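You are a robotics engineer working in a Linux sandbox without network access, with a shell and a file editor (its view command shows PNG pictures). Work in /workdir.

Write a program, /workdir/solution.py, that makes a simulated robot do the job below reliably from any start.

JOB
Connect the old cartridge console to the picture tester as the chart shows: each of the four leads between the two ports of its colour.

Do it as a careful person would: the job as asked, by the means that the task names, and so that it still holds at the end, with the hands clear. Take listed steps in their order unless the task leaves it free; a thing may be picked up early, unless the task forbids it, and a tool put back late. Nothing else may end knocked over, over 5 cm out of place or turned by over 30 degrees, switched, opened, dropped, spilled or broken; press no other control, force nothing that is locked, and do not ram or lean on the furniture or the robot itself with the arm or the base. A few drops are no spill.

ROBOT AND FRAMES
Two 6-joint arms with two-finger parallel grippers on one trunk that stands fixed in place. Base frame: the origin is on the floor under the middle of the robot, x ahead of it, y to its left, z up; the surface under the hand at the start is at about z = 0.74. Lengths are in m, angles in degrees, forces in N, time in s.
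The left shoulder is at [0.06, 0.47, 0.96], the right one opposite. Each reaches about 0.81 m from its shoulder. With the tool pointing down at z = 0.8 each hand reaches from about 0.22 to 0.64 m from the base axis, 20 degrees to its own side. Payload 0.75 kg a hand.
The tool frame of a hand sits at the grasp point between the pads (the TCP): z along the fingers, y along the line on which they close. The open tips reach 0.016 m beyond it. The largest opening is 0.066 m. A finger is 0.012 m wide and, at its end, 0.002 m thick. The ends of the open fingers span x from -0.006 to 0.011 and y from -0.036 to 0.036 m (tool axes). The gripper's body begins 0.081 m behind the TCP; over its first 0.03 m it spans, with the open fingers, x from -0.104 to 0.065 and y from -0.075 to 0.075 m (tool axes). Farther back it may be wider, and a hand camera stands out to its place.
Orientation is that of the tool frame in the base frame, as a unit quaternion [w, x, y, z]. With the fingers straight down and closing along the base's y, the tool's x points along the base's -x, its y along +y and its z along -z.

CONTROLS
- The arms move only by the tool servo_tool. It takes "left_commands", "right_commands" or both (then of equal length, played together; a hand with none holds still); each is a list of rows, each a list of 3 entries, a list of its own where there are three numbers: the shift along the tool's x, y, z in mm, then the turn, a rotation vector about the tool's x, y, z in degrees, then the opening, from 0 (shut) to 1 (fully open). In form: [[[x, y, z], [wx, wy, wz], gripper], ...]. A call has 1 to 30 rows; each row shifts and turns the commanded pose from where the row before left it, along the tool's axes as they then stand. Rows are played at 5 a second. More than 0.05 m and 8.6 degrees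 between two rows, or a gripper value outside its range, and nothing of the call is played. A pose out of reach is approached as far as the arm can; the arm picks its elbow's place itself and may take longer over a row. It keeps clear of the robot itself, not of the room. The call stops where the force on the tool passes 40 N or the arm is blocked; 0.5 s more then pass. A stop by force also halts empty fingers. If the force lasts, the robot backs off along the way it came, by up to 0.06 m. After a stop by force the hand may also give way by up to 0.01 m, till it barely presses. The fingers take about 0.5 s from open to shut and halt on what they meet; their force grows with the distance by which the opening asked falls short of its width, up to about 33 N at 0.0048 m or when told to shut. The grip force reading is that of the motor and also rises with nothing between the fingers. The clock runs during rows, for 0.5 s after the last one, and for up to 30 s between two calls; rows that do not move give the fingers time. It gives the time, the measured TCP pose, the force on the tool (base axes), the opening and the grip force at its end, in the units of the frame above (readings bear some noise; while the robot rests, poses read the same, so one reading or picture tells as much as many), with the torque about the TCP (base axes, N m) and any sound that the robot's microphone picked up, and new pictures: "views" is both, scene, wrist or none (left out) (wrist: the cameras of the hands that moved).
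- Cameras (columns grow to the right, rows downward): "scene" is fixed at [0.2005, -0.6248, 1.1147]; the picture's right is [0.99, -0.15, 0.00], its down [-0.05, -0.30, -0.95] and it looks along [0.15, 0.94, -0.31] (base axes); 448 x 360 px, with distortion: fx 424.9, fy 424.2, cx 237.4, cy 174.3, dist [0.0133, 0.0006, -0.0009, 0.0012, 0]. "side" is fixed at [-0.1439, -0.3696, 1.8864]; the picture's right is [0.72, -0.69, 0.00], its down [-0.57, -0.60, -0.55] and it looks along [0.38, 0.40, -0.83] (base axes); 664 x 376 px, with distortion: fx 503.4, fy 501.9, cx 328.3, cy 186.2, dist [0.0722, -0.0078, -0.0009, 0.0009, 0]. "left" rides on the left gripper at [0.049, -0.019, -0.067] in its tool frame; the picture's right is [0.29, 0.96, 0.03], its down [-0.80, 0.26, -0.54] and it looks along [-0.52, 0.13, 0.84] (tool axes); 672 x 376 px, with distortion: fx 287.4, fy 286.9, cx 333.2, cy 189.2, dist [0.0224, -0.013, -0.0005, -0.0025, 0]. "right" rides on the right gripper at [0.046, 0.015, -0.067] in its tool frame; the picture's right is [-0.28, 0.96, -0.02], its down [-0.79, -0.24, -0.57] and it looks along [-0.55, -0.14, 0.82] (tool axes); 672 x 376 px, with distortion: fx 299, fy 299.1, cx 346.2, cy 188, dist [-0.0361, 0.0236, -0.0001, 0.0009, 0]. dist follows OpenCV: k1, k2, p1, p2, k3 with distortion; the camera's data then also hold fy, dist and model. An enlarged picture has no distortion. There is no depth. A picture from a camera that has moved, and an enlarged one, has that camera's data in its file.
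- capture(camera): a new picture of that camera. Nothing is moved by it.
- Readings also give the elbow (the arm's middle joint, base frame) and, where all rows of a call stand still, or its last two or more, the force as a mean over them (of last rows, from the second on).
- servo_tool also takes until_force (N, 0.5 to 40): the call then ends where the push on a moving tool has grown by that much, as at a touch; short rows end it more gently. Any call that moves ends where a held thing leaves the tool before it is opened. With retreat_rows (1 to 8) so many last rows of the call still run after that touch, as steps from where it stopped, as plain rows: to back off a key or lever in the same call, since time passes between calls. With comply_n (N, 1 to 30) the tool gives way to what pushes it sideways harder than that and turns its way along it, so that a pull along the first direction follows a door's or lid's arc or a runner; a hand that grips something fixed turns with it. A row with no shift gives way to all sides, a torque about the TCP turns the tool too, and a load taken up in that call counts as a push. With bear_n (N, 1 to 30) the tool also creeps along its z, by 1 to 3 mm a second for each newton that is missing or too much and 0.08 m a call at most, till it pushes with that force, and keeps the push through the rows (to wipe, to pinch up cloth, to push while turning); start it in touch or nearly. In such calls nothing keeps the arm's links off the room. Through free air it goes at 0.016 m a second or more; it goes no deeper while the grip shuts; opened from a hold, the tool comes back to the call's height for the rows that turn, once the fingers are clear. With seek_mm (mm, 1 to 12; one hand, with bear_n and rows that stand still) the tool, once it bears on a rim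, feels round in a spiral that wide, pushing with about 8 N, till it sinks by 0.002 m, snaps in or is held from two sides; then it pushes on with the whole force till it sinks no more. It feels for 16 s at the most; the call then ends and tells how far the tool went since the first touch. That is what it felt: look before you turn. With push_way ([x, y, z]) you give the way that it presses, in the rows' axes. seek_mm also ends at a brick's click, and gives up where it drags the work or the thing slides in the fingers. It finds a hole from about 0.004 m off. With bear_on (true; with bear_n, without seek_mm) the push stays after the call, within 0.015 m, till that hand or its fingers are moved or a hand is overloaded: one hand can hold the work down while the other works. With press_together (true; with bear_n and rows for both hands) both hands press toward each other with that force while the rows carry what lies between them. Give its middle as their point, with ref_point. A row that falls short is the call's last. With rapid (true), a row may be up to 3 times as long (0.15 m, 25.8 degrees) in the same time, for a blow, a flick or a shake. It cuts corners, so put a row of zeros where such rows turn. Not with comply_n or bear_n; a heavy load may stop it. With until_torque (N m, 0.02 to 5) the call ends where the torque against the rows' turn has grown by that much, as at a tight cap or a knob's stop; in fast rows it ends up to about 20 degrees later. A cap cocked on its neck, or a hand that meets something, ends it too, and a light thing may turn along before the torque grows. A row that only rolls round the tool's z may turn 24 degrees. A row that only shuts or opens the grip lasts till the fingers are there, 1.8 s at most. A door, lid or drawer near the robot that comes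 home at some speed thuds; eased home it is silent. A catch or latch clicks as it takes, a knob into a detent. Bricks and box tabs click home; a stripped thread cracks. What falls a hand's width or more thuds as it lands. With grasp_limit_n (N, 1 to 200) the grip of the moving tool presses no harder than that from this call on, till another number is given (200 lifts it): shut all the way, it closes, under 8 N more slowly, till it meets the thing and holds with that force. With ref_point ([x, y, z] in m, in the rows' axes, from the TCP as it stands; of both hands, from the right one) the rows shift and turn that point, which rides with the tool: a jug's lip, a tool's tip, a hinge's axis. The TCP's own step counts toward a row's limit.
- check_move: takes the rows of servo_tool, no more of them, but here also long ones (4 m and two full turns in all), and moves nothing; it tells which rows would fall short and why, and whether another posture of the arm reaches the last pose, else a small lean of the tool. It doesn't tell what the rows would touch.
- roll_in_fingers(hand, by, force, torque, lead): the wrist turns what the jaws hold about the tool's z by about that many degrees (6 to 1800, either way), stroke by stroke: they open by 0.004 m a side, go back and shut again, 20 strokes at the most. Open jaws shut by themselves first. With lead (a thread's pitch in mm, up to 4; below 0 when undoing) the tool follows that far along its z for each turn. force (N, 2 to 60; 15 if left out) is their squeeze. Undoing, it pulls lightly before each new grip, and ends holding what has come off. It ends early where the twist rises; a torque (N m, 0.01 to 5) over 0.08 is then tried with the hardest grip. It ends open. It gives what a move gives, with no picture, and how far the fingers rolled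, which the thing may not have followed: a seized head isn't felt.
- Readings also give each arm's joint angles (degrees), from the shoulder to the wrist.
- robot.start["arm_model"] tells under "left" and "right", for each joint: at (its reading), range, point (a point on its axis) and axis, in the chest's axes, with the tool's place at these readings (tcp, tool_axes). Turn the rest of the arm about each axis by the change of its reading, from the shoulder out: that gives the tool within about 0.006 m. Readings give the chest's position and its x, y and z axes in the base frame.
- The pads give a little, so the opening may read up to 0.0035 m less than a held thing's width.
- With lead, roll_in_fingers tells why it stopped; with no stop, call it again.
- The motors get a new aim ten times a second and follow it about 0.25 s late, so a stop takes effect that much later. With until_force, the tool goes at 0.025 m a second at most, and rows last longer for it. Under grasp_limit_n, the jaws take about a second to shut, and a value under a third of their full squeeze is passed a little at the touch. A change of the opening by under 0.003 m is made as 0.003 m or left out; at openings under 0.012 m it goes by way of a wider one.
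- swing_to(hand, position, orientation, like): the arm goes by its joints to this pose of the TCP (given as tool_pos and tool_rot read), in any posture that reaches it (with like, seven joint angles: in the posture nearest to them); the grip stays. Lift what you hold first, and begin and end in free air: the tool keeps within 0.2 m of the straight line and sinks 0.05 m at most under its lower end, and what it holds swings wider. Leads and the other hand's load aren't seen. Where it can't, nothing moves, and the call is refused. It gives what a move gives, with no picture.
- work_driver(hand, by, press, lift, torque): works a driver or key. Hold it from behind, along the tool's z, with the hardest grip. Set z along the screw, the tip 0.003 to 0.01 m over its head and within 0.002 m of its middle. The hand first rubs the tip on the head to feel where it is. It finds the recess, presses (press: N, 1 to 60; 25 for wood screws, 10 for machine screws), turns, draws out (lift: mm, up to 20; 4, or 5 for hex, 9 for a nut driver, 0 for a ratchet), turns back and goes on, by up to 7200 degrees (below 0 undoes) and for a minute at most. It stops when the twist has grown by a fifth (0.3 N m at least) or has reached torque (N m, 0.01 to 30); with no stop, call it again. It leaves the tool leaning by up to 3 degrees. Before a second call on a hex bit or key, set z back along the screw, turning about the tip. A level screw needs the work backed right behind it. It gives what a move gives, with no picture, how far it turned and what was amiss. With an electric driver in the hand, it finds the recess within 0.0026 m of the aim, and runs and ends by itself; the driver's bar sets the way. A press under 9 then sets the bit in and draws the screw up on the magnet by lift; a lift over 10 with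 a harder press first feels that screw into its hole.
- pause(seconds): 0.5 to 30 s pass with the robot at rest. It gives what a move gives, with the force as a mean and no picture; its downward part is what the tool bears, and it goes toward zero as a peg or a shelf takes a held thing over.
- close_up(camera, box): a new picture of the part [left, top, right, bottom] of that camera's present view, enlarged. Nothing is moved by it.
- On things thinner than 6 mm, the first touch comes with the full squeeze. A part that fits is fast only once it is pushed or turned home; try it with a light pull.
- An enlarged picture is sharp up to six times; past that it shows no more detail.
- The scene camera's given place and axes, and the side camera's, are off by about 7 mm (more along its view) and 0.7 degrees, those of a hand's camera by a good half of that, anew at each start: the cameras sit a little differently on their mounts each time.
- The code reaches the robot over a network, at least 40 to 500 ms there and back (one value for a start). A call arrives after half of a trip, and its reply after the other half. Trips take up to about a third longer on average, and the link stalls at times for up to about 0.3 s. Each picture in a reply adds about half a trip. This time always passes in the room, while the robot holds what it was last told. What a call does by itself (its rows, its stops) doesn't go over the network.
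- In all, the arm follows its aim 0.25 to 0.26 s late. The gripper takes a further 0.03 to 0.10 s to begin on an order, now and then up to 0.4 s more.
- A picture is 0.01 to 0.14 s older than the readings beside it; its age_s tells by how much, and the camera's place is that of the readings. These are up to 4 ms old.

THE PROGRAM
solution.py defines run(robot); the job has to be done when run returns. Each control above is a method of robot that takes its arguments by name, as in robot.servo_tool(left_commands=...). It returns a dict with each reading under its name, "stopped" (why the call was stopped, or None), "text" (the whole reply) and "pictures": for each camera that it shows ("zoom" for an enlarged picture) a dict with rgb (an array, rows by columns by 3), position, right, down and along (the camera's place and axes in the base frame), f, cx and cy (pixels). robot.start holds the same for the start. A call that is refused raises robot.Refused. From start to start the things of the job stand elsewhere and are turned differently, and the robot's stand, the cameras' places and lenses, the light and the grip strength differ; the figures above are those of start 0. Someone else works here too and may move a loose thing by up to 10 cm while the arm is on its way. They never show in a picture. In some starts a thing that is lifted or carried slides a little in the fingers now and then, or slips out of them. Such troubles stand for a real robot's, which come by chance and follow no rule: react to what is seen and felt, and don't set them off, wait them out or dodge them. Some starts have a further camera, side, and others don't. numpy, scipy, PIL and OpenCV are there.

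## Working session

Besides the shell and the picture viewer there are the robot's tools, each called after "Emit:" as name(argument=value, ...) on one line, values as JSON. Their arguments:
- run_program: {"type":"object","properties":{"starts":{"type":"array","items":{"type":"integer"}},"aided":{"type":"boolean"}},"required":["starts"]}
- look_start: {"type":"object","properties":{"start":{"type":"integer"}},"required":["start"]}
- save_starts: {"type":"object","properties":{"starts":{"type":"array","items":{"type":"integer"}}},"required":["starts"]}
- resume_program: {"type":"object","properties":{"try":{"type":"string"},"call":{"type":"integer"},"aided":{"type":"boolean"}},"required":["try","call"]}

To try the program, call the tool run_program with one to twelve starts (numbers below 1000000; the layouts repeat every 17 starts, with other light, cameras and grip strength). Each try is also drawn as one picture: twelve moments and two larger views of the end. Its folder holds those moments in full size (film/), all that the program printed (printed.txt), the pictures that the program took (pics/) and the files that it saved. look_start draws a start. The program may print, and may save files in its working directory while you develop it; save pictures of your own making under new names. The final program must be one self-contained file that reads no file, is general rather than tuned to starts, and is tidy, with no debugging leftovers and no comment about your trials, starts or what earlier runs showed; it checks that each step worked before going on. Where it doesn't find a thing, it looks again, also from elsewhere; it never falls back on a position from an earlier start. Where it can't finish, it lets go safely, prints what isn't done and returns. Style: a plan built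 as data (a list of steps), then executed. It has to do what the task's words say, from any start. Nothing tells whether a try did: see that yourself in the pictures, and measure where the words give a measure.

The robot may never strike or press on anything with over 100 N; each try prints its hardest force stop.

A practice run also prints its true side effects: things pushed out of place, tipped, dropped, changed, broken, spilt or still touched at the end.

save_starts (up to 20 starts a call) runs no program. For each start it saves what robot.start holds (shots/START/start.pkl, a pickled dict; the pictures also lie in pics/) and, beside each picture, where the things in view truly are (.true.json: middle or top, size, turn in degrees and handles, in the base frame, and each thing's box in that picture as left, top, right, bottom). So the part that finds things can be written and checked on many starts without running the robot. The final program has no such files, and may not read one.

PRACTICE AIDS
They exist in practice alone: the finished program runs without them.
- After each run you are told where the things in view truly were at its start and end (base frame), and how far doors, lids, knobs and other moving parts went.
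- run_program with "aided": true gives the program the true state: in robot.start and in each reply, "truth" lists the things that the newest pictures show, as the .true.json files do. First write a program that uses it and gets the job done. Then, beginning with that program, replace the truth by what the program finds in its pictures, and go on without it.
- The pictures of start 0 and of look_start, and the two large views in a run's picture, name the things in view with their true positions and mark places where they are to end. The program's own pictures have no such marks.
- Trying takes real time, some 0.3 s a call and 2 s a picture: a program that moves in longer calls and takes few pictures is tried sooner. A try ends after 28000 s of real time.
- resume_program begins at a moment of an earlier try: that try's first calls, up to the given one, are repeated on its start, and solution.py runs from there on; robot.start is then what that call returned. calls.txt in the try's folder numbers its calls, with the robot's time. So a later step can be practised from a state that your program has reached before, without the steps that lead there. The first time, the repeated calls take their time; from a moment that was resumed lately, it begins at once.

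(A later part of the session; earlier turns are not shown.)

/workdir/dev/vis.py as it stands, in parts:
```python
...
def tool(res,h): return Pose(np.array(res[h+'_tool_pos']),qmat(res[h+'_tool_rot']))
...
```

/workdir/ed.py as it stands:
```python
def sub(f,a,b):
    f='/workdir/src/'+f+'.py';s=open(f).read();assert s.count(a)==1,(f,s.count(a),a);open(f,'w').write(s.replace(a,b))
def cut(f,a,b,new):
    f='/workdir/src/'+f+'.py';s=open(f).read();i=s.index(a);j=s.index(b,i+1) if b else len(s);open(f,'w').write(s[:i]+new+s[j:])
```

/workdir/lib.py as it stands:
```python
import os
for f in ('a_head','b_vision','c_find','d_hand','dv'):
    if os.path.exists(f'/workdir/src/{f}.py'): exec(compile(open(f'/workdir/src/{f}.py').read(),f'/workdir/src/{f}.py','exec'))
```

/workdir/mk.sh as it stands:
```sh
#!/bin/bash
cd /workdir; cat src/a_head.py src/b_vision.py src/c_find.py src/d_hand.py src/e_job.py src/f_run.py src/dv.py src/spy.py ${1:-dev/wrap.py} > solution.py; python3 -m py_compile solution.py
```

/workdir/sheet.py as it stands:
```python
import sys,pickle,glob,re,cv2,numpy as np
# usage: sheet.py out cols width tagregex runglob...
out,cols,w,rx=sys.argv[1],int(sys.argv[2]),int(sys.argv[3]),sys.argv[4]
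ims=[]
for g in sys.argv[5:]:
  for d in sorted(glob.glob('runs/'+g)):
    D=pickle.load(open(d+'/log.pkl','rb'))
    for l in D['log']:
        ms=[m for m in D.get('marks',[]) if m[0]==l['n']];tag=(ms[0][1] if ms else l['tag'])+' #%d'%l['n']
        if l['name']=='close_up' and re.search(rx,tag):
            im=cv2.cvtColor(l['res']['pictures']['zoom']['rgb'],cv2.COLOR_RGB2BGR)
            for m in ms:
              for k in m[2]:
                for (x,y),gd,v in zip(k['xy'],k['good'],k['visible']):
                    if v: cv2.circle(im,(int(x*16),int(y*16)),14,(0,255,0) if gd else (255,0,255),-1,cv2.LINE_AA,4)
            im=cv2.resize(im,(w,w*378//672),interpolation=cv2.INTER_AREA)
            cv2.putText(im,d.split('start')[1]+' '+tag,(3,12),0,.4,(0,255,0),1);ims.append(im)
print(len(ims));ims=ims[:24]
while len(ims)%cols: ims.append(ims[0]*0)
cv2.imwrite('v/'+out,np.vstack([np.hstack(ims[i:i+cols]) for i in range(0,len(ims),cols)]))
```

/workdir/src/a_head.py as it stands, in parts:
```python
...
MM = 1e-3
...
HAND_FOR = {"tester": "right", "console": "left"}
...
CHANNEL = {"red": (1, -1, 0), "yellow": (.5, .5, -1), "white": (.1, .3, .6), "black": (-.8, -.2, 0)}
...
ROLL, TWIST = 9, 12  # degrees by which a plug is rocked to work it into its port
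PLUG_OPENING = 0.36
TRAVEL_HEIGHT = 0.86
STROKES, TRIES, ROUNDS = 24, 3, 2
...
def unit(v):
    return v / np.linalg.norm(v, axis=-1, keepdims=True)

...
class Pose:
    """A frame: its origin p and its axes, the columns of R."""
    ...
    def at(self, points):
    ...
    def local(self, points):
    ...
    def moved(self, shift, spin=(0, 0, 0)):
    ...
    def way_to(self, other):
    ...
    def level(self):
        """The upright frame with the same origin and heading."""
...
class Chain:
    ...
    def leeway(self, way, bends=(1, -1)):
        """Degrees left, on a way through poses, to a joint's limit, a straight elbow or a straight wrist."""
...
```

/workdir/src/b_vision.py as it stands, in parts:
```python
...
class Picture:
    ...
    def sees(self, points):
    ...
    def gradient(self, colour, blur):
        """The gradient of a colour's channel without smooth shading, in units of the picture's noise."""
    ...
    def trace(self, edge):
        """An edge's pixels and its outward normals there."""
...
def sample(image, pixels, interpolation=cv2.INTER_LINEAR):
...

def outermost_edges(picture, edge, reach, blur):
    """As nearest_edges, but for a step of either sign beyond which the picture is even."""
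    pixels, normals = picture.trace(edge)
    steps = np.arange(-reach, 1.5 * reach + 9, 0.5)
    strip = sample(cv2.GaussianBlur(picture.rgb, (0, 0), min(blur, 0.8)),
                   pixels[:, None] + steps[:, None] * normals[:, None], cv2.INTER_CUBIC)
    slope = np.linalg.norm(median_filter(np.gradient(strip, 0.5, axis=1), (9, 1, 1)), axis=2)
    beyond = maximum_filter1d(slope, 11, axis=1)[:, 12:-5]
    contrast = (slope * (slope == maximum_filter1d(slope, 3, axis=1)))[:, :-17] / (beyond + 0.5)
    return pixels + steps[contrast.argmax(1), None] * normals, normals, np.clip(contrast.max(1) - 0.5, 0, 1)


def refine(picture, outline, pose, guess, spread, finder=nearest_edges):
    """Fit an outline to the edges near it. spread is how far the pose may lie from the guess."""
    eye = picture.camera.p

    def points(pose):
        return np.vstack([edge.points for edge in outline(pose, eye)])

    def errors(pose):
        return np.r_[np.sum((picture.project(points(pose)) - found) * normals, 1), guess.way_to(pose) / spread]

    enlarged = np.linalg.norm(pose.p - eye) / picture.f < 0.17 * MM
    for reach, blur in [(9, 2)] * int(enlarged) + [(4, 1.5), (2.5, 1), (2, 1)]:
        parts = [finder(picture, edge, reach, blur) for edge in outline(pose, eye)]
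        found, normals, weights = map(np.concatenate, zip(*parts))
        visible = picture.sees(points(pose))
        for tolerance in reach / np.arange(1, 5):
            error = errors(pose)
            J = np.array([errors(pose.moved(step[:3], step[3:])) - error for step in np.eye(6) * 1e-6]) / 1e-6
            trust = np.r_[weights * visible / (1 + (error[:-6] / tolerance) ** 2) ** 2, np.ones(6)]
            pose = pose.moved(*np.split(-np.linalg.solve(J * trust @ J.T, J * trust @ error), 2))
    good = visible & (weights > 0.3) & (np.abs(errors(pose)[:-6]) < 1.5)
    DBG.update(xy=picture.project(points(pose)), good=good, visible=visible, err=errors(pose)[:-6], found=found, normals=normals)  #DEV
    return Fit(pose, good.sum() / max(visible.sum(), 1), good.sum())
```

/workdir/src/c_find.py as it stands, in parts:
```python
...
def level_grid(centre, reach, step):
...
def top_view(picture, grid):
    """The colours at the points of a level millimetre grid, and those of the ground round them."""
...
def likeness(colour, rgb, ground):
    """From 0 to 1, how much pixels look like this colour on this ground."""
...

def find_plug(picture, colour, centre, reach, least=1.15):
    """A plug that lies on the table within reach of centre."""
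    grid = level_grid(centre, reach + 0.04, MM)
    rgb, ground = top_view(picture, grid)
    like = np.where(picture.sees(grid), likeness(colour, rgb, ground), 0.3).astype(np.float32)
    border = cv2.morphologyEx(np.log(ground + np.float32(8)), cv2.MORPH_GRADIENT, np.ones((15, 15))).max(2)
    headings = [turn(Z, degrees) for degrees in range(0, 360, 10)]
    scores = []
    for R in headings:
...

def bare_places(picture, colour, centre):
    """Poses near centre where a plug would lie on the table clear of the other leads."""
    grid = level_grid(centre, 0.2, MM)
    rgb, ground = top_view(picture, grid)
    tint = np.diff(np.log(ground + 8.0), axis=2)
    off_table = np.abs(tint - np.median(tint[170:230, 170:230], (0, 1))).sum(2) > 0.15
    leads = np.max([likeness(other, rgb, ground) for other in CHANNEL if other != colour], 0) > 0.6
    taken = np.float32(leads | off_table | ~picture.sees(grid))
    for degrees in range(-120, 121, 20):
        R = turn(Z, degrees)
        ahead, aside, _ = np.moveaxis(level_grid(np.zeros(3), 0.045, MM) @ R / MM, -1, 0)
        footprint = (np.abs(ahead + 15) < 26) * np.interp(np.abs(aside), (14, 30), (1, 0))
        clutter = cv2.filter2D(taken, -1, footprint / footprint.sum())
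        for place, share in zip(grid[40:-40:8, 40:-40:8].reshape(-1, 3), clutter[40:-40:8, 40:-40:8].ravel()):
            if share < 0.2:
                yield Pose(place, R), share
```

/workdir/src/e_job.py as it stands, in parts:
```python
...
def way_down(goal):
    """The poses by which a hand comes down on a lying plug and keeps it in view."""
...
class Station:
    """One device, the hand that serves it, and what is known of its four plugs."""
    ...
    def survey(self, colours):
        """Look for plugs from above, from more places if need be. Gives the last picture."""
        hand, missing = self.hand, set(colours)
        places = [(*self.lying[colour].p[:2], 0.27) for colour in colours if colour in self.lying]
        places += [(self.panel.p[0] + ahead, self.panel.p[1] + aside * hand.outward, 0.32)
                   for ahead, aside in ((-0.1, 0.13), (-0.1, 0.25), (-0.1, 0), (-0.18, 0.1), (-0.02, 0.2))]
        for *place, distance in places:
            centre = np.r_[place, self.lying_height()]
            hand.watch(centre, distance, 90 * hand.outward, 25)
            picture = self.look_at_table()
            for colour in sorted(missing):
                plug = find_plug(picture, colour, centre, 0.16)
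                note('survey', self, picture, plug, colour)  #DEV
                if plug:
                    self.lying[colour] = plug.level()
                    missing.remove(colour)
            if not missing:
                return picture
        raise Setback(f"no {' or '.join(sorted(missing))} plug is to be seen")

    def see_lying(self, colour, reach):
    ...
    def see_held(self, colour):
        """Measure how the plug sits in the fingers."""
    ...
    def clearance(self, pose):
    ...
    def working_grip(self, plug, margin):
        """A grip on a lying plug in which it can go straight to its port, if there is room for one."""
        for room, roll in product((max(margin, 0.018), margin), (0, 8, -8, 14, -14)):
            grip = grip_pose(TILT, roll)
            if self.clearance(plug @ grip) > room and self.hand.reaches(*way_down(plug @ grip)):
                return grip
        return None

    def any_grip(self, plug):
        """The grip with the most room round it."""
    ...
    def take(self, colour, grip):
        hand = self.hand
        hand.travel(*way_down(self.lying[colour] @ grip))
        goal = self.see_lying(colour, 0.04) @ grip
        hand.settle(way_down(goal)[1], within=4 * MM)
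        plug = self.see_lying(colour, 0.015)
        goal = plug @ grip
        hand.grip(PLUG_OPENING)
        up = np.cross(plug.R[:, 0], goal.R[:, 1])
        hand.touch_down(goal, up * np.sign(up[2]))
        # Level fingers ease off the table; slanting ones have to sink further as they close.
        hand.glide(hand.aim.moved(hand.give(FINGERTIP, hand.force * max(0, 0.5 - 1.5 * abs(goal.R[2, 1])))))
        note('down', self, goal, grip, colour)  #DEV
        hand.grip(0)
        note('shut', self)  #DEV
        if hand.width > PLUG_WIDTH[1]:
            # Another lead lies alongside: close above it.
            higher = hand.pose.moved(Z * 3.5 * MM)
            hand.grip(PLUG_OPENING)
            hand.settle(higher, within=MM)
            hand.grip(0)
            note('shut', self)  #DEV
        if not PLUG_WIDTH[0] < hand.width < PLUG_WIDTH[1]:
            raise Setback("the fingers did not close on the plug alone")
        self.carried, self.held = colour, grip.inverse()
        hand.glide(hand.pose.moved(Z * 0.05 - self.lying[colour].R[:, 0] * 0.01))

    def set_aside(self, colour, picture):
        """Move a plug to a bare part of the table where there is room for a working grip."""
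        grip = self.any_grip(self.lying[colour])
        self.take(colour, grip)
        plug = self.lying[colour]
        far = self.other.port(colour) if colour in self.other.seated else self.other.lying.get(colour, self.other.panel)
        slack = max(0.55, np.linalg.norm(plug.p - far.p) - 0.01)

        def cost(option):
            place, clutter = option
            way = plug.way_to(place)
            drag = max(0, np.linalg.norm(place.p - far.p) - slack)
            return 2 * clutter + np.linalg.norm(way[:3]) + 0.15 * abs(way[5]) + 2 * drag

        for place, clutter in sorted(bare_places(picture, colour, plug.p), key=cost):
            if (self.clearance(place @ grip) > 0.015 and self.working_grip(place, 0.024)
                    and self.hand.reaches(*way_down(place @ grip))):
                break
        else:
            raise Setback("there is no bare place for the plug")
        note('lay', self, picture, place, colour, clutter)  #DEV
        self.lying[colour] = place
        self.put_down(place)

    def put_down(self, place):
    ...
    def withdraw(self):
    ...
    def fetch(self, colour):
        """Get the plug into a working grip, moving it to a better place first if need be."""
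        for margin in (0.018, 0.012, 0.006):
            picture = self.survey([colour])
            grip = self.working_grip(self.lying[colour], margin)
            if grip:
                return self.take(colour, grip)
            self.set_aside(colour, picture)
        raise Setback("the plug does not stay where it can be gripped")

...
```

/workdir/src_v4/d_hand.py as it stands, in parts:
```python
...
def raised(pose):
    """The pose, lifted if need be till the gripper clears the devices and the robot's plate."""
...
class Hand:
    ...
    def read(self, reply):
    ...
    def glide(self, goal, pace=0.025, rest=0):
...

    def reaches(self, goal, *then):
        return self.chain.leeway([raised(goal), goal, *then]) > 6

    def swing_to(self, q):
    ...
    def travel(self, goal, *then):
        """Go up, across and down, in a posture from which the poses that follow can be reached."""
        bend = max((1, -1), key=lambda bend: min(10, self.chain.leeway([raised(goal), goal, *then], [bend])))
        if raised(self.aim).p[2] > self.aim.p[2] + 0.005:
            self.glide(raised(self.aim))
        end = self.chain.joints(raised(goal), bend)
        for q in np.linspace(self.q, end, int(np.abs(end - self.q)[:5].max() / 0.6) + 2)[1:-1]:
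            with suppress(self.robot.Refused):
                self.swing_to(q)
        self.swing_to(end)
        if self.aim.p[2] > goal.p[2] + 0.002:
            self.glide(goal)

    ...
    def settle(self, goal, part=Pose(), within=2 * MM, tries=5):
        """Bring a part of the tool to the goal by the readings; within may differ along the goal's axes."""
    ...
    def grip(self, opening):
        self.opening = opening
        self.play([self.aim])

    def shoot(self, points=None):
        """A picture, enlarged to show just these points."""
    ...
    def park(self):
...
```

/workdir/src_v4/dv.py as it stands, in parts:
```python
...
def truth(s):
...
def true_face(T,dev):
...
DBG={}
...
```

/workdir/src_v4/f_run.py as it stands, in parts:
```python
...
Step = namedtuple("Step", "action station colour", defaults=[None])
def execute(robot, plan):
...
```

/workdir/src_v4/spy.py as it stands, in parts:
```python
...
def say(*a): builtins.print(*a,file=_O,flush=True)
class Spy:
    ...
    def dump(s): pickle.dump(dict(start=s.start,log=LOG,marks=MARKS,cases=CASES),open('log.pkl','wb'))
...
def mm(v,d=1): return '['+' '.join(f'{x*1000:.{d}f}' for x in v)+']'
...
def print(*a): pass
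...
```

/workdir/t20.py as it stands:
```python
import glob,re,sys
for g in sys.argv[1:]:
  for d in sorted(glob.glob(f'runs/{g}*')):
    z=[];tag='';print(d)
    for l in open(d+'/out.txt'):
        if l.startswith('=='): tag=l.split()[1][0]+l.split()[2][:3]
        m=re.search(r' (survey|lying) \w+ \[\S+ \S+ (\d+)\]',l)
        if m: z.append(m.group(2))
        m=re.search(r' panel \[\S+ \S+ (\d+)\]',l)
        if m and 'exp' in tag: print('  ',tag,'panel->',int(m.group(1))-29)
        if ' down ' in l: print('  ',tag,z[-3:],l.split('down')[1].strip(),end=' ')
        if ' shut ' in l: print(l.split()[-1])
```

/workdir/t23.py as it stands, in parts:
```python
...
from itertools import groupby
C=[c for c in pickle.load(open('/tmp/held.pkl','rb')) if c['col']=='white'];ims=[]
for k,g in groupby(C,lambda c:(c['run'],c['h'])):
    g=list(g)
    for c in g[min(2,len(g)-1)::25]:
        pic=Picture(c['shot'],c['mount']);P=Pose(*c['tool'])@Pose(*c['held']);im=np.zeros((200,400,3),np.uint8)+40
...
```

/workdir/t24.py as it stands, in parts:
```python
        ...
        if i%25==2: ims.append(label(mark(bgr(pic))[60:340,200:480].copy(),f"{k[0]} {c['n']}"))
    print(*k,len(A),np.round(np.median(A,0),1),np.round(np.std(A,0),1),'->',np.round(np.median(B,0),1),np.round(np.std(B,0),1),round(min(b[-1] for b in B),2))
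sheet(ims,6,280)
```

View /workdir/v/a.png

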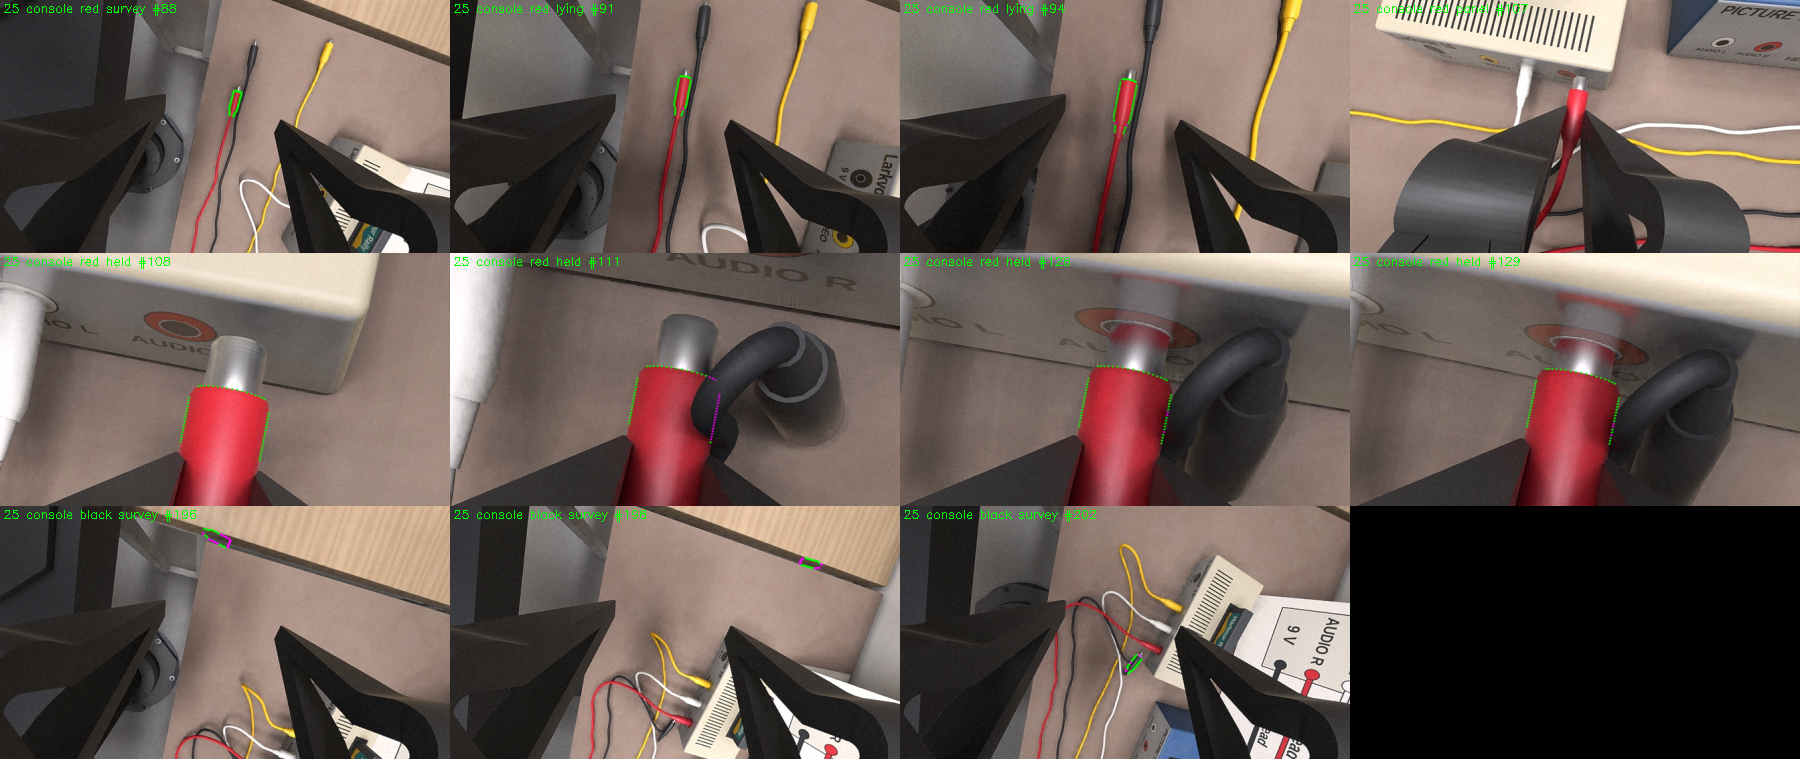

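```bash
cd /workdir && python3 t20.py 048_start25 | cut -c1-70; awk "/^== /{f=0} /^== tester white/{f=1} f" runs/048_start34/out.txt | grep -E " port|held" | sed -n '2,26p' | sed -E 's/ ang.*//'; python3 sheet.py a.png 3 620 '#(442|443|445|446|451|452)$' '048_start34'
```

```text
runs/048_start25
   texp panel-> 735
   texp panel-> 729
   cexp panel-> 735
   cexp panel-> 730
   cwhi ['731', '733', '737'] err[0.8 -0.1 6.3] F[-5 0 10] toolz[35 -0
   cred ['739', '733', '737'] err[0.6 -0.4 7.5] F[-3 -0 11] toolz[35 -
   cyel ['740', '732', '734'] err[0.5 0.6 9.9] F[-6 -1 12] toolz[35 -7
  #426 held [13.2 -0.9 22.9] tilt 34.1 yaw -0.1 54 1.0 tip[-12.3 -0.2 0.6]
  #427 port d[-0.4 1.4 1.2] 117 0.81 tip[-11.8 -1.7 0.2]
  #430 port d[-0.7 0.1 0.5] 115 0.8 tip[-3.4 -0.1 -1.6]
  #439 held [12.4 -0.6 25.4] tilt 34.0 yaw -0.4 52 0.95 tip[1.3 0.7 -3.3]
  #440 port d[-0.2 -0.2 0.4] 103 0.8 tip[1.3 0.9 -3.2]
  #442 held [12.2 -0.9 25.6] tilt 32.9 yaw 0.0 55 1.0 tip[3.4 2.8 -2.7]
  #443 port d[0.4 1.2 -0.1] 113 0.86 tip[2.3 1.7 -2.5]
  #445 held [13.2 -0.2 22.8] tilt 32.3 yaw 0.4 53 1.0 tip[1.4 0.7 0.8]
  #446 port d[-0.2 0.5 0.2] 107 0.84 tip[1.2 0.3 0.6]
  #448 held [12.3 -0.8 25.4] tilt 32.9 yaw -0.1 55 1.0 tip[2.2 1.1 -3.2]
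  #449 port d[0.2 0.0 -0.0] 105 0.85 tip[2.0 1.1 -2.9]
  #451 held [13.6 -0.2 22.8] tilt 32.7 yaw 0.1 54 0.98 tip[1.1 -0.1 1.8]
  #452 port d[0.3 1.2 -0.2] 104 0.78 tip[-0.1 -1.3 1.9]
  #458 held [13.5 -0.6 22.9] tilt 33.0 yaw 0.2 47 0.85 tip[-11.8 -0.6 3.2]
  #459 port d[0.2 -0.2 0.6] 112 0.78 tip[-12.2 -0.5 2.8]
  #465 port d[-0.4 -0.1 0.0] 113 0.78 tip[-4.4 1.1 -0.8]
  #474 held [13.5 -0.3 22.1] tilt 32.9 yaw 0.2 53 1.0 tip[-0.6 -0.6 -1.6]
  #475 port d[-0.2 0.2 -0.1] 104 0.77 tip[-0.2 -0.9 -1.8]
  #484 held [12.7 -1.2 25.5] tilt 32.4 yaw -0.3 57 1.0 tip[1.4 1.8 -4.1]
  #485 port d[0.1 0.1 -0.2] 107 0.82 tip[1.4 1.7 -3.9]
  #487 held [13.3 -0.1 22.9] tilt 33.4 yaw 0.6 54 1.0 tip[3.2 3.7 2.2]
  #488 port d[0.9 3.1 -0.3] 117 0.83 tip[-0.1 0.6 2.2]
  #492 held [13.2 -0.3 22.9] tilt 34.2 yaw 0.1 54 1.0 tip[-11.1 1.0 4.2]
  #493 port d[0.3 0.0 0.6] 114 0.79 tip[-11.7 0.9 4.0]
  #499 port d[-0.3 0.2 0.6] 112 0.78 tip[-3.2 -0.4 -1.6]
6
```

View /workdir/v/a.png

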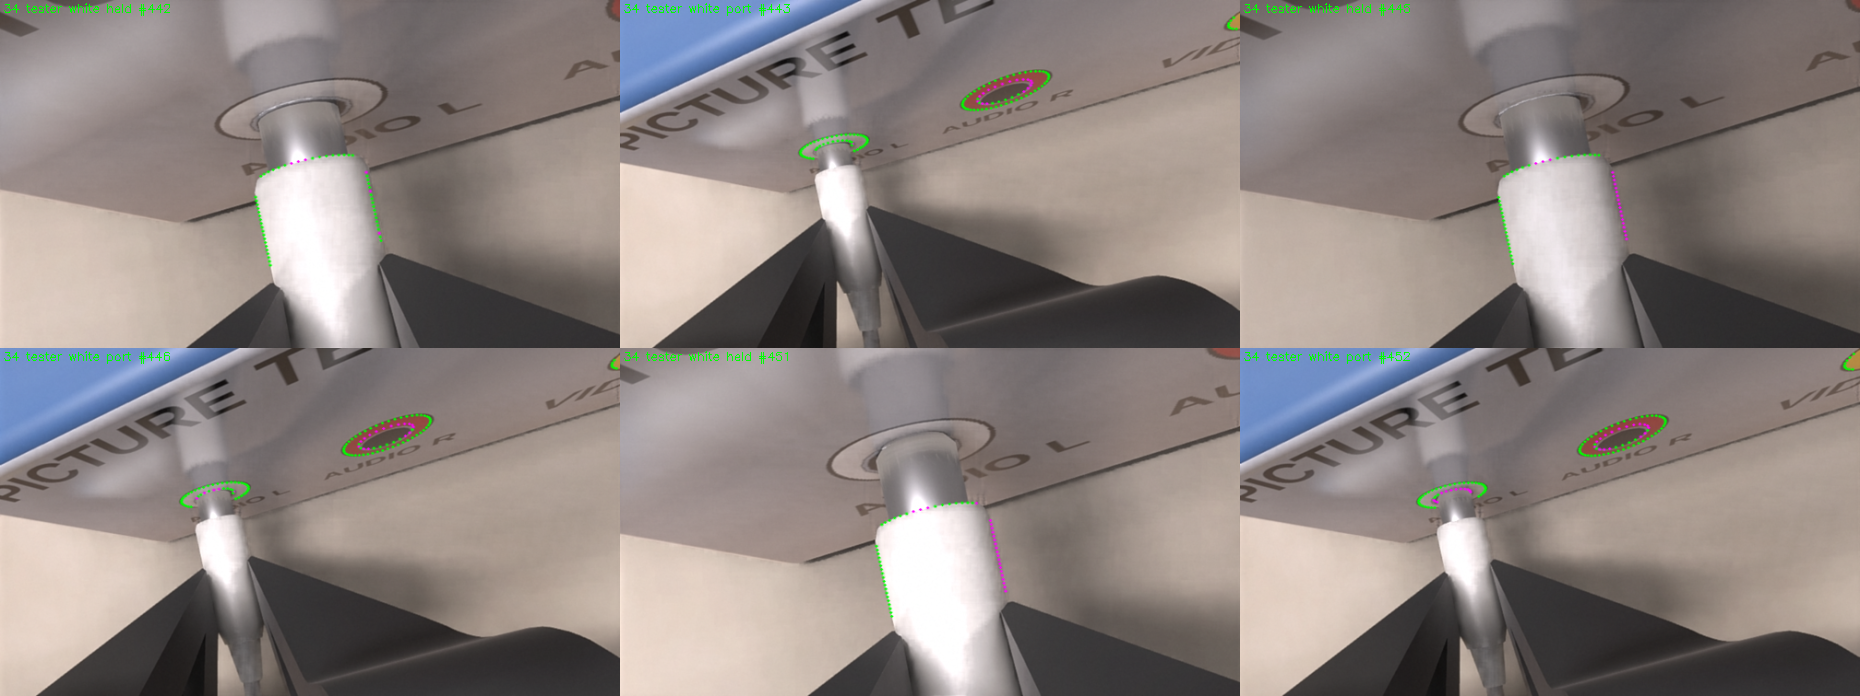

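```bash
cd /workdir && python3 t22.py >/dev/null && sed -i 's/    print(\*k,len(A).*/    print(k[0][1:3]+k[0][9:],k[1][0],len(A),"%.1f/%.1f>%.1f/%.1f"%(np.median(A,0)[0],np.std(A,0)[0],np.median(B,0)[0],np.std(B,0)[0]),round(min(b[-1] for b in B),2),end=" | ")/' t24.py && python3 t24.py white; echo; python3 - <<'E'
from ed import *
cut('b_vision',"    beyond = maximum_filter1d","def refine",'''    beyond = maximum_filter1d(slope, 11, axis=1)[:, 12:-5]
    contrast = (slope * (slope == maximum_filter1d(slope, 3, axis=1)))[:, :-17] / (beyond + 0.5)
    best = np.argmax(contrast * np.exp(0.4 * steps[:-17]) * (contrast >= 0.35 * contrast.max(1, keepdims=True)), 1)
    return pixels + steps[best, None] * normals, normals, np.clip(contrast.max(1) - 0.5, 0, 1)


''')
E
echo; python3 t24.py white
```

```text
030_start10 left white 11 [-1.1 19.2 -0.7 34.7] [0.4 0.3 0.2 0.4] -> [ 0.8 21.1 -0.3 34.9  1. ] [0.3 0.3 0.2 0.4 0. ] 0.91
030_start3 left white 10 [ 6.9 25.8 -0.1 31. ] [0.7 0.8 0.4 2.2] -> [ 8.5 27.7  0.4 31.7  1. ] [1.2 1.1 0.4 2.  0.1] 0.58
030_start4 right white 4 [ 4.6 22.   0.7 20.2] [0.2 0.3 0.1 1.1] -> [ 4.5 22.1  0.7 21.1  1. ] [0.3 0.2 0.1 1.3 0. ] 0.95
034_start4 left white 19 [-1.9 17.7  0.5 26. ] [0.7 3.1 0.2 9. ] -> [-1.6 17.9  0.5 25.9  1. ] [1.2 3.1 0.2 9.  0. ] 0.81
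039_start0 left white 6 [ 0.7 22.1  0.8 37.2] [0.2 0.4 0.2 0.6] -> [ 0.7 22.1  0.8 37.2  1. ] [0.2 0.4 0.2 0.7 0. ] 1.0
039_start4 left white 10 [ 0.1 21.4 -0.2 39. ] [0.3 0.3 0.2 1.2] -> [ 0.2 21.4 -0.2 39.1  1. ] [0.3 0.4 0.2 1.2 0. ] 1.0
040_start3 left white 14 [ 6.  26.7  1.2 38.6] [2.  2.1 0.6 1. ] -> [ 4.2 25.1  0.7 38.6  1. ] [0.2 0.2 0.1 0.9 0. ] 0.93
040_start4 left white 12 [-0.6 22.  -0.2 41.3] [0.2 0.3 0.2 0.9] -> [-0.5 22.  -0.1 41.3  1. ] [0.2 0.3 0.2 1.  0. ] 1.0
040_start4 right white 8 [-1.7 21.8  0.4 39.7] [0.4 0.9 0.2 2.9] -> [-1.6 21.8  0.5 39.5  1. ] [0.4 0.9 0.2 3.  0. ] 0.95
043_start0 left white 5 [ 1.6 22.9  0.1 32.4] [0.1 0.1 0.1 0.4] -> [ 1.7 22.9  0.1 32.3  1. ] [0.1 0.1 0.1 0.4 0. ] 1.0
043_start10 left white 6 [ 5.8 26.   0.6 30.3] [2.2 2.3 0.5 2.5] -> [ 1.8 22.5 -0.1 31.   1. ] [0.6 1.  0.1 2.  0. ] 0.91
043_start3 left white 7 [ 9.  31.8  1.7 41.7] [1.2 1.3 0.3 1.9] -> [ 4.  25.9  0.1 39.4  1. ] [0.4 0.5 0.3 1.6 0. ] 0.92
044_start0 right white 73 [ 6.6 30.8 -0.4 37.7] [1.7 2.2 0.5 3.1] -> [ 2.5 25.1  0.7 35.5  1. ] [0.7 1.4 0.2 3.4 0. ] 0.8
045_start3 right white 19 [ 5.4 24.9 -0.3 28.6] [0.5 2.  0.3 5.3] -> [ 5.4 24.9 -0.4 27.5  1. ] [0.5 2.  0.2 5.3 0. ] 0.96
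046_start10 right white 15 [ 3.3 26.9 -0.6 35. ] [1.2 1.3 0.3 2.8] -> [ 0.4 23.9 -0.  34.8  1. ] [0.3 1.2 0.2 3.7 0. ] 0.94
048_start23 left white 4 [ 1.7 23.7  0.2 37.1] [0.3 0.1 0.2 0.4] -> [ 1.7 23.8  0.1 37.1  1. ] [0.3 0.1 0.2 0.3 0. ] 1.0
048_start25 left white 6 [ 6.4 26.9  1.1 33.1] [0.4 0.7 0.2 1.3] -> [ 6.6 26.9  1.1 32.6  1. ] [0.4 0.6 0.2 1.3 0. ] 1.0
048_start26 left white 6 [-0.9 23.6 -0.4 37.6] [0.4 0.3 0.1 0.3] -> [-0.7 23.7 -0.4 37.4  1. ] [0.4 0.4 0.2 0.7 0. ] 1.0
048_start34 left white 4 [-0.1 23.6  0.  39. ] [0.5 0.5 0.  0.6] -> [-0.  23.6  0.  39.1  1. ] [0.5 0.5 0.  1.  0. ] 1.0
048_start34 right white 65 [ 1.7 22.9 -0.5 33.3] [1.5 1.7 0.3 2.4] -> [ 1.4 22.5 -0.3 33.4  1. ] [1.2 1.5 0.2 2.5 0. ] 0.8sed: -e expression #1, char 76: unknown option to 's'
```

```bash
cd /workdir && python3 - <<'E'
s=open('t24.py').read().split('\n')
i=[k for k,l in enumerate(s) if l.startswith('    print(*k')][0]
s[i]='    print(k[0][1:3]+k[0][9:],k[1][0],"%.1f/%.1f"%(np.median(B,0)[0],np.std(B,0)[0]),round(min(b[-1] for b in B),2),end=" | ")'
open('t24.py','w').write('\n'.join(s))
s=open('t23.py').read().replace("if c['col']=='white']","if c['col']=='white' and c['run']=='048_start34' and c['h']=='right']").replace("g[min(2,len(g)-1)::25]","g[:45:3]")
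open('t23b.py','w').write(s)
E
python3 t23b.py
```

```text
15
```

View /workdir/v/a.png

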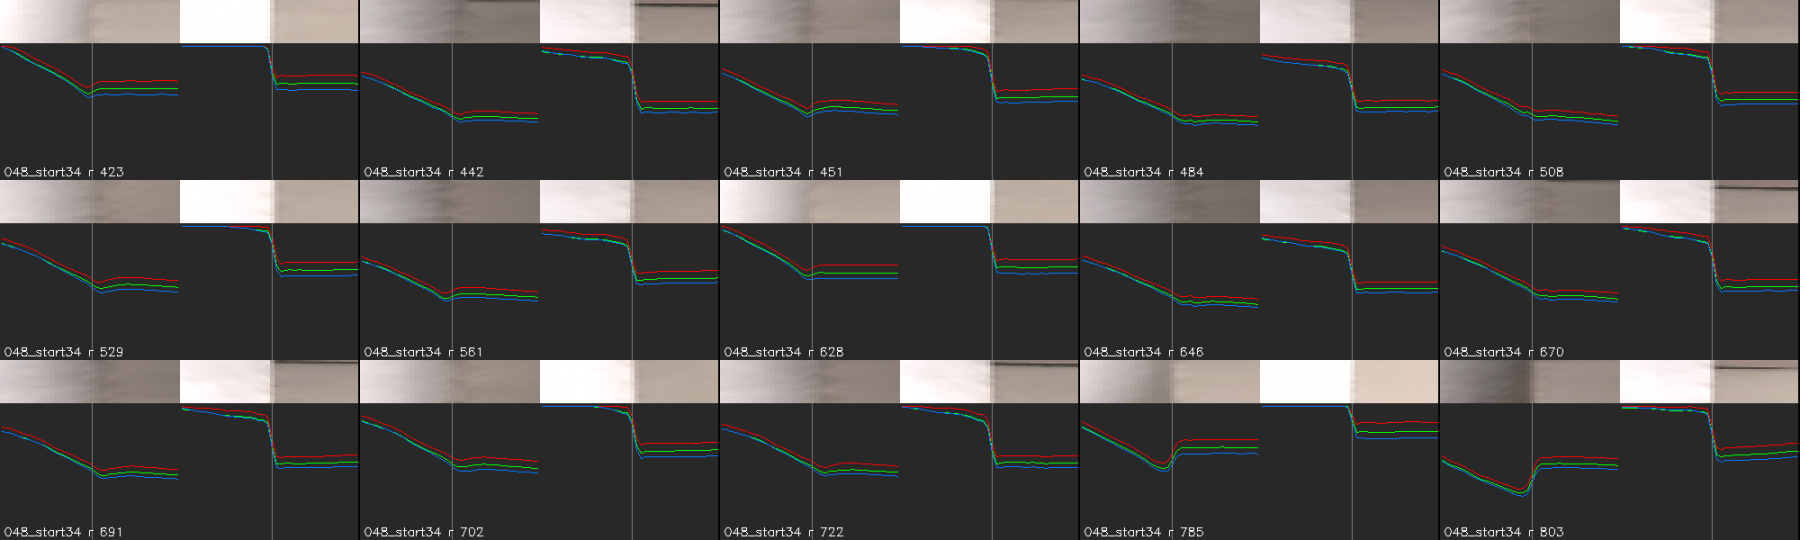

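```bash
cd /workdir && python3 - <<'E'
from ed import *
cut('b_vision',"    beyond = maximum_filter1d","def refine",'''    contrast = slope[:, :-17] / (maximum_filter1d(slope, 11, axis=1)[:, 12:-5] + 0.5)
    best = contrast.argmax(1)[:, None]
    faded = (steps > steps[best]) & (maximum_filter1d(slope, 5, axis=1, origin=-2) < np.take_along_axis(slope, best, 1) / 2)
    return pixels + (steps[faded.argmax(1), None] - 1.6) * normals, normals, np.clip(contrast.max(1) - 0.5, 0, 1) * faded.any(1)


''')
E
python3 t24.py white
```

```text
3010 l 1.2/0.2 1.0 | 303 l 9.0/1.4 0.8 | 304 r 5.2/0.2 0.96 | 344 l -1.6/1.0 0.94 | 390 l 1.2/0.1 1.0 | 394 l 0.4/0.3 1.0 | 403 l 4.8/0.2 0.98 | 404 l -0.4/0.2 1.0 | 404 r -0.9/0.5 1.0 | 430 l 2.2/0.1 1.0 | 4310 l 2.5/0.5 0.95 | 433 l 4.8/0.3 0.93 | 440 r 2.7/0.7 0.83 | 453 r 5.5/0.5 0.91 | 4610 r 0.5/0.3 0.95 | 4823 l 2.5/0.3 1.0 | 4825 l 7.1/0.4 1.0 | 4826 l -0.7/0.3 1.0 | 4834 l 0.8/0.5 1.0 | 4834 r 2.0/1.3 0.81 | 
```

```bash
cd /workdir && cat >> t24.py <<'E'
print();print(' '.join('%.1f>%.1f'%(a[0],b[0]) for a,b in zip(A,B)))
E
python3 t24.py white | tail -1
```

```text
1.5>1.9 1.6>1.6 4.2>4.4 4.8>5.0 2.1>2.0 4.6>4.6 1.7>1.9 1.8>1.6 1.1>1.9 4.6>4.6 1.8>1.8 1.6>1.8 1.4>2.2 4.4>4.3 1.2>1.8 4.1>4.3 4.1>4.4 4.2>4.2 1.1>1.2 4.5>4.6 4.3>4.1 1.6>2.4 1.9>2.4 4.6>4.7 4.8>4.4 1.1>1.5 1.1>2.2 4.4>4.8 2.1>2.2 4.9>4.6 5.0>4.7 5.1>4.8 1.7>1.6 4.5>4.6 4.5>4.4 3.7>1.5 5.3>5.4 5.1>5.6 2.1>1.8 1.5>1.8 1.2>1.3 1.5>1.5 1.9>1.9 1.6>2.0 1.6>2.0 1.3>2.1 1.2>1.5 1.4>1.9 1.5>1.8 1.6>2.1 1.7>2.0 1.5>1.9 1.6>1.8 1.5>1.5 1.6>1.9 1.7>1.9 1.1>1.4 1.5>2.0 1.4>1.5 1.3>1.9 1.1>1.2 1.3>1.4 1.4>1.6 1.5>1.7 1.8>2.0
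```

```bash
cd /workdir && python3 - <<'E'
from ed import *
cut('b_vision',"def outermost_edges","def refine",'''def outermost_edges(picture, edge, reach, blur):
    """As nearest_edges, but for a step of either sign, or the end of a shading, beyond which the picture is even."""
    pixels, normals = picture.trace(edge)
    steps, rows = np.arange(-reach - 3, 1.5 * reach + 9, 0.5), np.arange(len(pixels))
    strip = sample(cv2.GaussianBlur(picture.rgb, (0, 0), min(blur, 0.8)),
                   pixels[:, None] + steps[:, None] * normals[:, None], cv2.INTER_CUBIC)
    slopes = median_filter(np.gradient(strip, 0.5, axis=1), (9, 1, 1))
    size = np.linalg.norm(slopes, axis=2)
    contrast = size[:, 6:-17] / (maximum_filter1d(size, 11, axis=1)[:, 18:-5] + 0.5)
    best = contrast.argmax(1) + 6
    peak = size[rows, best] + 1e-6
    faded = (steps > steps[best, None]) & (maximum_filter1d(size, 5, axis=1, origin=-2) < peak[:, None] / 2)
    end = faded.argmax(1)
    shading = np.clip(np.sum(slopes[rows, end - 9] * slopes[rows, best], 1) / peak ** 2, 0, 1)
    offsets = steps[end] - 1.4 + 2.6 * shading ** 2
    return pixels + offsets[:, None] * normals, normals, np.clip(contrast.max(1) - 0.5, 0, 1) * faded.any(1)


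''')
E
python3 t24.py white
```

```text
3010 l 0.6/0.2 0.95 | 303 l 8.4/1.4 0.86 | 304 r 4.6/0.2 1.0 | 344 l -2.0/0.9 0.92 | 390 l 0.5/0.3 0.96 | 394 l -0.1/0.5 1.0 | 403 l 4.1/0.2 0.98 | 404 l -0.8/0.2 1.0 | 404 r -1.5/0.4 1.0 | 430 l 1.3/0.2 1.0 | 4310 l 1.3/0.9 0.95 | 433 l 4.3/0.5 0.93 | 440 r 2.4/0.6 0.83 | 453 r 5.2/0.6 0.91 | 4610 r 0.1/0.5 0.88 | 4823 l 1.6/0.4 1.0 | 4825 l 6.5/0.4 1.0 | 4826 l -1.2/0.3 0.98 | 4834 l -0.0/0.5 1.0 | 4834 r 1.5/1.0 0.75 | 
1.5>1.3 1.6>1.2 4.2>3.0 4.8>4.2 2.1>1.6 4.6>3.3 1.7>1.3 1.8>1.7 1.1>-1.5 4.6>3.0 1.8>1.3 1.6>1.3 1.4>1.7 4.4>3.2 1.2>0.3 4.1>2.9 4.1>2.7 4.2>3.0 1.1>0.5 4.5>3.2 4.3>2.7 1.6>2.0 1.9>1.5 4.6>3.4 4.8>0.3 1.1>0.8 1.1>2.4 4.4>3.3 2.1>1.3 4.9>3.2 5.0>3.3 5.1>3.3 1.7>1.0 4.5>1.5 4.5>2.9 3.7>1.2 5.3>3.2 5.1>3.4 2.1>1.6 1.5>1.5 1.2>1.2 1.5>1.4 1.9>1.6 1.6>1.9 1.6>1.6 1.3>1.5 1.2>1.2 1.4>1.4 1.5>1.1 1.6>1.5 1.7>1.4 1.5>1.4 1.6>1.5 1.5>1.0 1.6>1.1 1.7>1.5 1.1>0.8 1.5>1.8 1.4>1.5 1.3>1.0 1.1>1.1 1.3>1.1 1.4>1.1 1.5>1.6 1.8>1.2
```

```bash
cd /workdir && cat > t25.py <<'E'
exec(open('lib.py').read())
for s in range(17):
    T=truth(s);o=[]
    P={c:[np.array(t['centre']) for t in sorted([t for t in T if t['name']==c+' plug'],key=lambda t:t['centre'][1])] for c in CHANNEL}
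    for dev,i in (('tester',0),('console',-1)):
        F=true_face(T,dev)
        for c in CHANNEL:
            if len(P[c])<2: o.append('?'+c);continue
            p=P[c][i]
            for k in CHANNEL:
                if k!=c and len(P[k])>1:
                    a,b=P[k][0],P[k][-1];u=unit(b-a);t=(p-a)@u;d=np.linalg.norm((p-a-t*u)[:2])
                    if -.03<t<np.linalg.norm(b-a)+.03 and d<.019: o.append(f"{dev[0]}:{c[:3]}~{k[:3]} {d*1000:.0f} end{min(t,np.linalg.norm(b-a)-t)*1000:.0f} @{np.round(F.local(p)[:2]*1000).astype(int)}")
    print(s,*o,sep=' | ')
E
python3 t25.py; grep -E "survey|lay |==" runs/048_start23/out.txt | cut -c1-60 | sed -n '3,32p'
```

```text
0 | c:yel~bla 12 end54 @[-68 137]
1 | t:red~bla 17 end142 @[-176  -30]
2 | t:whi~yel 10 end71 @[ -72 -167] | c:yel~whi 14 end70 @[-97  87] | c:bla~red 5 end124 @[-148   76]
3 | c:yel~bla 16 end79 @[-100  119]
4 | t:bla~yel 8 end130 @[-139  -67] | c:yel~bla 9 end124 @[-111   65]
5 | t:yel~bla 16 end119 @[ -96 -112]
6
7
8 | c:red~bla 11 end66 @[-180   92]
9
10 | c:yel~red 8 end68 @[-72 129]
11 | t:whi~yel 4 end123 @[-90  22]
12
13 | c:yel~whi 18 end100 @[-54  59]
14 | t:yel~red 13 end61 @[ -74 -155]
15
16
== tester count_plugs t=30
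  #26 survey black None [(24, 0.5), (23, 0.5)]
  #26 survey red [311 -197 743] -85 [(65, 0.96), (29, 0.75)]
  #26 survey white [434 -178 744] -86 [(59, 0.94), (35, 0.81
  #26 survey yellow [399 -174 744] -86 [(65, 0.97), (33, 0.7
  #28 survey black [342 -265 748] -88 [(59, 0.86), (34, 0.67
== console count_plugs t=46
  #33 survey black [328 335 756] 98 [(54, 0.92), (37, 0.73)]
  #33 survey red [274 399 756] 100 [(64, 0.99), (31, 0.74)]
  #33 survey white [394 428 755] 99 [(61, 0.97), (33, 0.81)]
  #33 survey yellow [360 429 755] 99 [(65, 1.0), (32, 0.77)]
== console black t=52
  #35 survey black [322 334 752] 98 [(56, 0.94), (32, 0.74)]
== console white t=128
  #96 survey white [393 422 751] 100 [(60, 0.97), (32, 0.81)
  #115 lay [331 362 752] 100 0.001
  #141 survey white [332 368 759] 101 [(44, 0.8), (41, 0.73)
== console yellow t=235
  #198 survey yellow [360 426 748] 99 [(65, 1.0), (28, 0.77)
  #214 lay [330 402 749] 100 0.0
  #229 survey yellow [338 420 749] 102 [(65, 1.0), (27, 0.77
  #245 lay [332 395 750] 100 0.0
  #261 survey yellow [341 406 750] 92 [(65, 1.0), (30, 0.74)
== console red t=367
  #336 survey red [272 403 749] 100 [(65, 0.99), (32, 0.72)]
== tester white t=452
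  #408 survey white [421 3 745] -88 [(65, 0.86), (10, 0.52)]
  #430 lay [439 -78 750] -60 0.0
  #452 survey white [430 -70 741] -74 [(58, 0.95), (32, 0.79
  #466 lay [435 -72 750] -60 0.009
```

```bash
cd /workdir && python3 - <<'E'
import pickle,numpy as np
L=pickle.load(open('runs/048_start23/log.pkl','rb'))['log'];last=None
for l in L[:330]:
    r=l['res']
    if 'left_tool_pos' in r and .008<r['left_gripper_width']<.012:
        p=np.array(r['left_tool_pos'])*1000
        if last is None or np.linalg.norm(p-last)>25: print(l['n'],l['tag'][8:11],np.round(p).astype(int),end='; ');last=p
E
```

```text
51 bla [322 304 763]; 52 bla [318 300 803]; 53 bla [320 298 866]; 54 bla [363 327 870]; 56 bla [388 330 852]; 59 bla [390 356 795]; 114 whi [388 401 767]; 115 whi [383 392 806]; 116 whi [382 392 867]; 117 whi [383 458 869]; 118 whi [421 492 875]; 119 whi [452 478 891]; 120 whi [451 427 906]; 121 whi [406 378 898]; 122 whi [327 363 875]; 123 whi [327 363 790]; 130 whi [330 353 766]; 157 whi [333 335 803]; 158 whi [334 334 867]; 159 whi [379 312 868]; 160 whi [397 259 867]; 164 whi [398 260 792]; 213 yel [355 400 762]; 214 yel [351 392 804]; 215 yel [350 392 868]; 217 yel [332 385 788]; 221 yel [332 386 764]; 245 yel [328 385 802]; 246 yel [330 384 866]; 248 yel [336 377 790]; 252 yel [336 377 764]; 277 yel [332 370 805]; 278 yel [334 367 869]; 279 yel [370 341 870]; 280 yel [384 297 869]; 284 yel [393 304 796]; 328 yel [417 302 792]; 
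```

```bash
cd /workdir && python3 - <<'E'
from ed import *
sub('c_find','''def find_plug(picture''','''def other_leads(colour, rgb, ground):
    return np.max([likeness(other, rgb, ground) for other in CHANNEL if other != colour], 0) > 0.6


def find_plug(picture''')
sub('c_find',"""    leads = np.max([likeness(other, rgb, ground) for other in CHANNEL if other != colour], 0) > 0.6
    taken = np.float32(leads | off_table""","""    taken = np.float32(other_leads(colour, rgb, ground) | off_table""")
sub('c_find','''def bare_places(''','''def finger_places(picture, colour, plug, tool):
    """How far to either side of a lying plug the fingers can come down without pressing on another lead."""
    grid = level_grid(plug.at(MM * np.array([-18, 0, -4])), 0.045, MM)
    leads = other_leads(colour, *top_view(picture, grid)) & picture.sees(grid)
    ahead, aside, _ = tool.local(grid[leads]).T / MM
    aside = aside[(np.abs(ahead) < 11) & (np.abs(aside) > 7.5)]
    DBG.update(aside=np.histogram(aside, np.arange(-25, 26, 2))[0])  #DEV

    def cost(place):
        outside = aside[aside * place > 0] * np.sign(place) - abs(place)
        return np.interp(outside, (-3, 0, 2, 5), (0.1, 1, 1, 0)).sum() + (abs(place) - 12) ** 2 / 4

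    return [MM * min(sign * np.arange(8.5, 20.1, 0.5), key=cost) for sign in (-1, 1)]


def bare_places(''')
sub('e_job',"""        self.lying[colour] = plug.level()
        return self.lying[colour]
""","""        self.lying[colour] = plug.level()
        return self.lying[colour], picture
""")
sub('e_job',"""        goal = self.see_lying(colour, 0.04) @ grip
        hand.settle(way_down(goal)[1], within=4 * MM)
        plug = self.see_lying(colour, 0.015)
        goal = plug @ grip
        hand.grip(PLUG_OPENING)
""","""        plug, _ = self.see_lying(colour, 0.04)
        hand.settle(way_down(plug @ grip)[1], within=4 * MM)
        plug, picture = self.see_lying(colour, 0.015)
        low, high = finger_places(picture, colour, plug, plug @ grip)
        say('  fingers', mm([low, high]), *DBG['aside'])  #DEV
        goal, opening = plug @ grip @ Pose(Y * (low + high) / 2), (high - low) / WIDEST
        hand.grip(opening)
""")
sub('e_job',"""            hand.grip(PLUG_OPENING)
            hand.settle(higher""","""            hand.grip(opening)
            hand.settle(higher""")
sub('a_head',"PLUG_OPENING = 0.36","WIDEST, PLUG_OPENING = 0.066, 0.36")
sub('d_hand',"self.opening = opening\n","self.opening = float(opening)\n")
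sub('d_hand',"""    def reaches(self, goal, *then):
        return self.chain.leeway([raised(goal), goal, *then]) > 6
""","""    def reaches(self, goal, *then, bends=(1, -1)):
        return self.chain.leeway([raised(goal), goal, *then], bends) > 6
""")
sub('d_hand',"""        bend = max((1, -1), key=lambda bend: min(10, self.chain.leeway([raised(goal), goal, *then], [bend])))
""","""        # Bending the wrist the other way would swing a held plug wide and drag its lead.
        usual, enough = (1, 6) if self.opening else (self.bend(), 0)
        bend = max((usual, -usual), key=lambda bend: min(enough, self.chain.leeway([raised(goal), goal, *then], [bend])))
""")
sub('e_job',"if self.clearance(plug @ grip) > room and self.hand.reaches(*way_down(plug @ grip)):","if self.clearance(plug @ grip) > room and self.hand.reaches(*way_down(plug @ grip), bends=[1]):")
sub('e_job',"""            if (self.clearance(place @ grip) > 0.015 and self.working_grip(place, 0.024)
                    and self.hand.reaches(*way_down(place @ grip))):
""","""            # The stiff lead takes the plug part of the way back.
            sprung = place.moved(*np.split(np.clip(place.way_to(plug) / 2, -SPRING, SPRING), 2))
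            if (self.clearance(place @ grip) > 0.015 and all(self.working_grip(pose, margin) for pose in (place, sprung))
                    and self.hand.reaches(*way_down(place @ grip), bends=[self.hand.bend()])):
""")
sub('e_job',"def set_aside(self, colour, picture):","def set_aside(self, colour, picture, margin):")
sub('e_job',"for margin in (0.018, 0.012, 0.006):","for needed, wanted in ((0.018, 0.022), (0.012, 0.03), (0.006, 0.04)):")
sub('e_job',"self.working_grip(self.lying[colour], margin)","self.working_grip(self.lying[colour], needed)")
sub('e_job',"self.set_aside(colour, picture)","self.set_aside(colour, picture, wanted)")
sub('a_head',"TRAVEL_HEIGHT =","SPRING = np.array([0.008, 0.015, 0, 0, 0, 0.25])      # how far a plug may shift and turn when it is put down\nTRAVEL_HEIGHT =")
E
cat > dev/h1.py <<'E'
def run(robot):
    robot=Spy(robot)
    try:
        S=tester,console=[Station(robot,d) for d in HAND_FOR];tester.other,console.other=console,tester
        execute(robot,[Step(Station.explore,s) for s in S])
        k=min(range(17),key=lambda k:sum(np.linalg.norm((true_face(truth(k),s.device).p-s.panel.p)[:2]) for s in S))
        for dev,c,o in {8:[(1,'red','black')],4:[(1,'yellow','black'),(0,'black','yellow')],2:[(1,'black','red'),(0,'white','yellow'),(1,'yellow','white')],11:[(0,'white','yellow')],14:[(0,'yellow','red')],10:[(1,'yellow','red')],0:[(1,'yellow','black')]}[k]:
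            s=S[dev];h=s.hand;TAG[0]=s.device+' '+c;say('==',TAG[0],o);s.other.hand.park()
            try:
                s.survey([c]);s.take(c,s.working_grip(s.lying[c],.018) or s.any_grip(s.lying[c]));h.glide(raised(h.aim));h.shoot();s.see_held(c)
                T=robot.capture(camera='scene').get('truth');say('  other',[t['centre'] for t in T if t['name']==o+' plug'])
                s.put_down(s.lying[c].moved([-.02,0,0]))
            except Setback as e: say('  SETBACK',e);s.withdraw()
    except Exception: say('CRASH',traceback.format_exc())
    finally: robot.dump()
E
./mk.sh dev/h1.py
```

```text
(no output)
```

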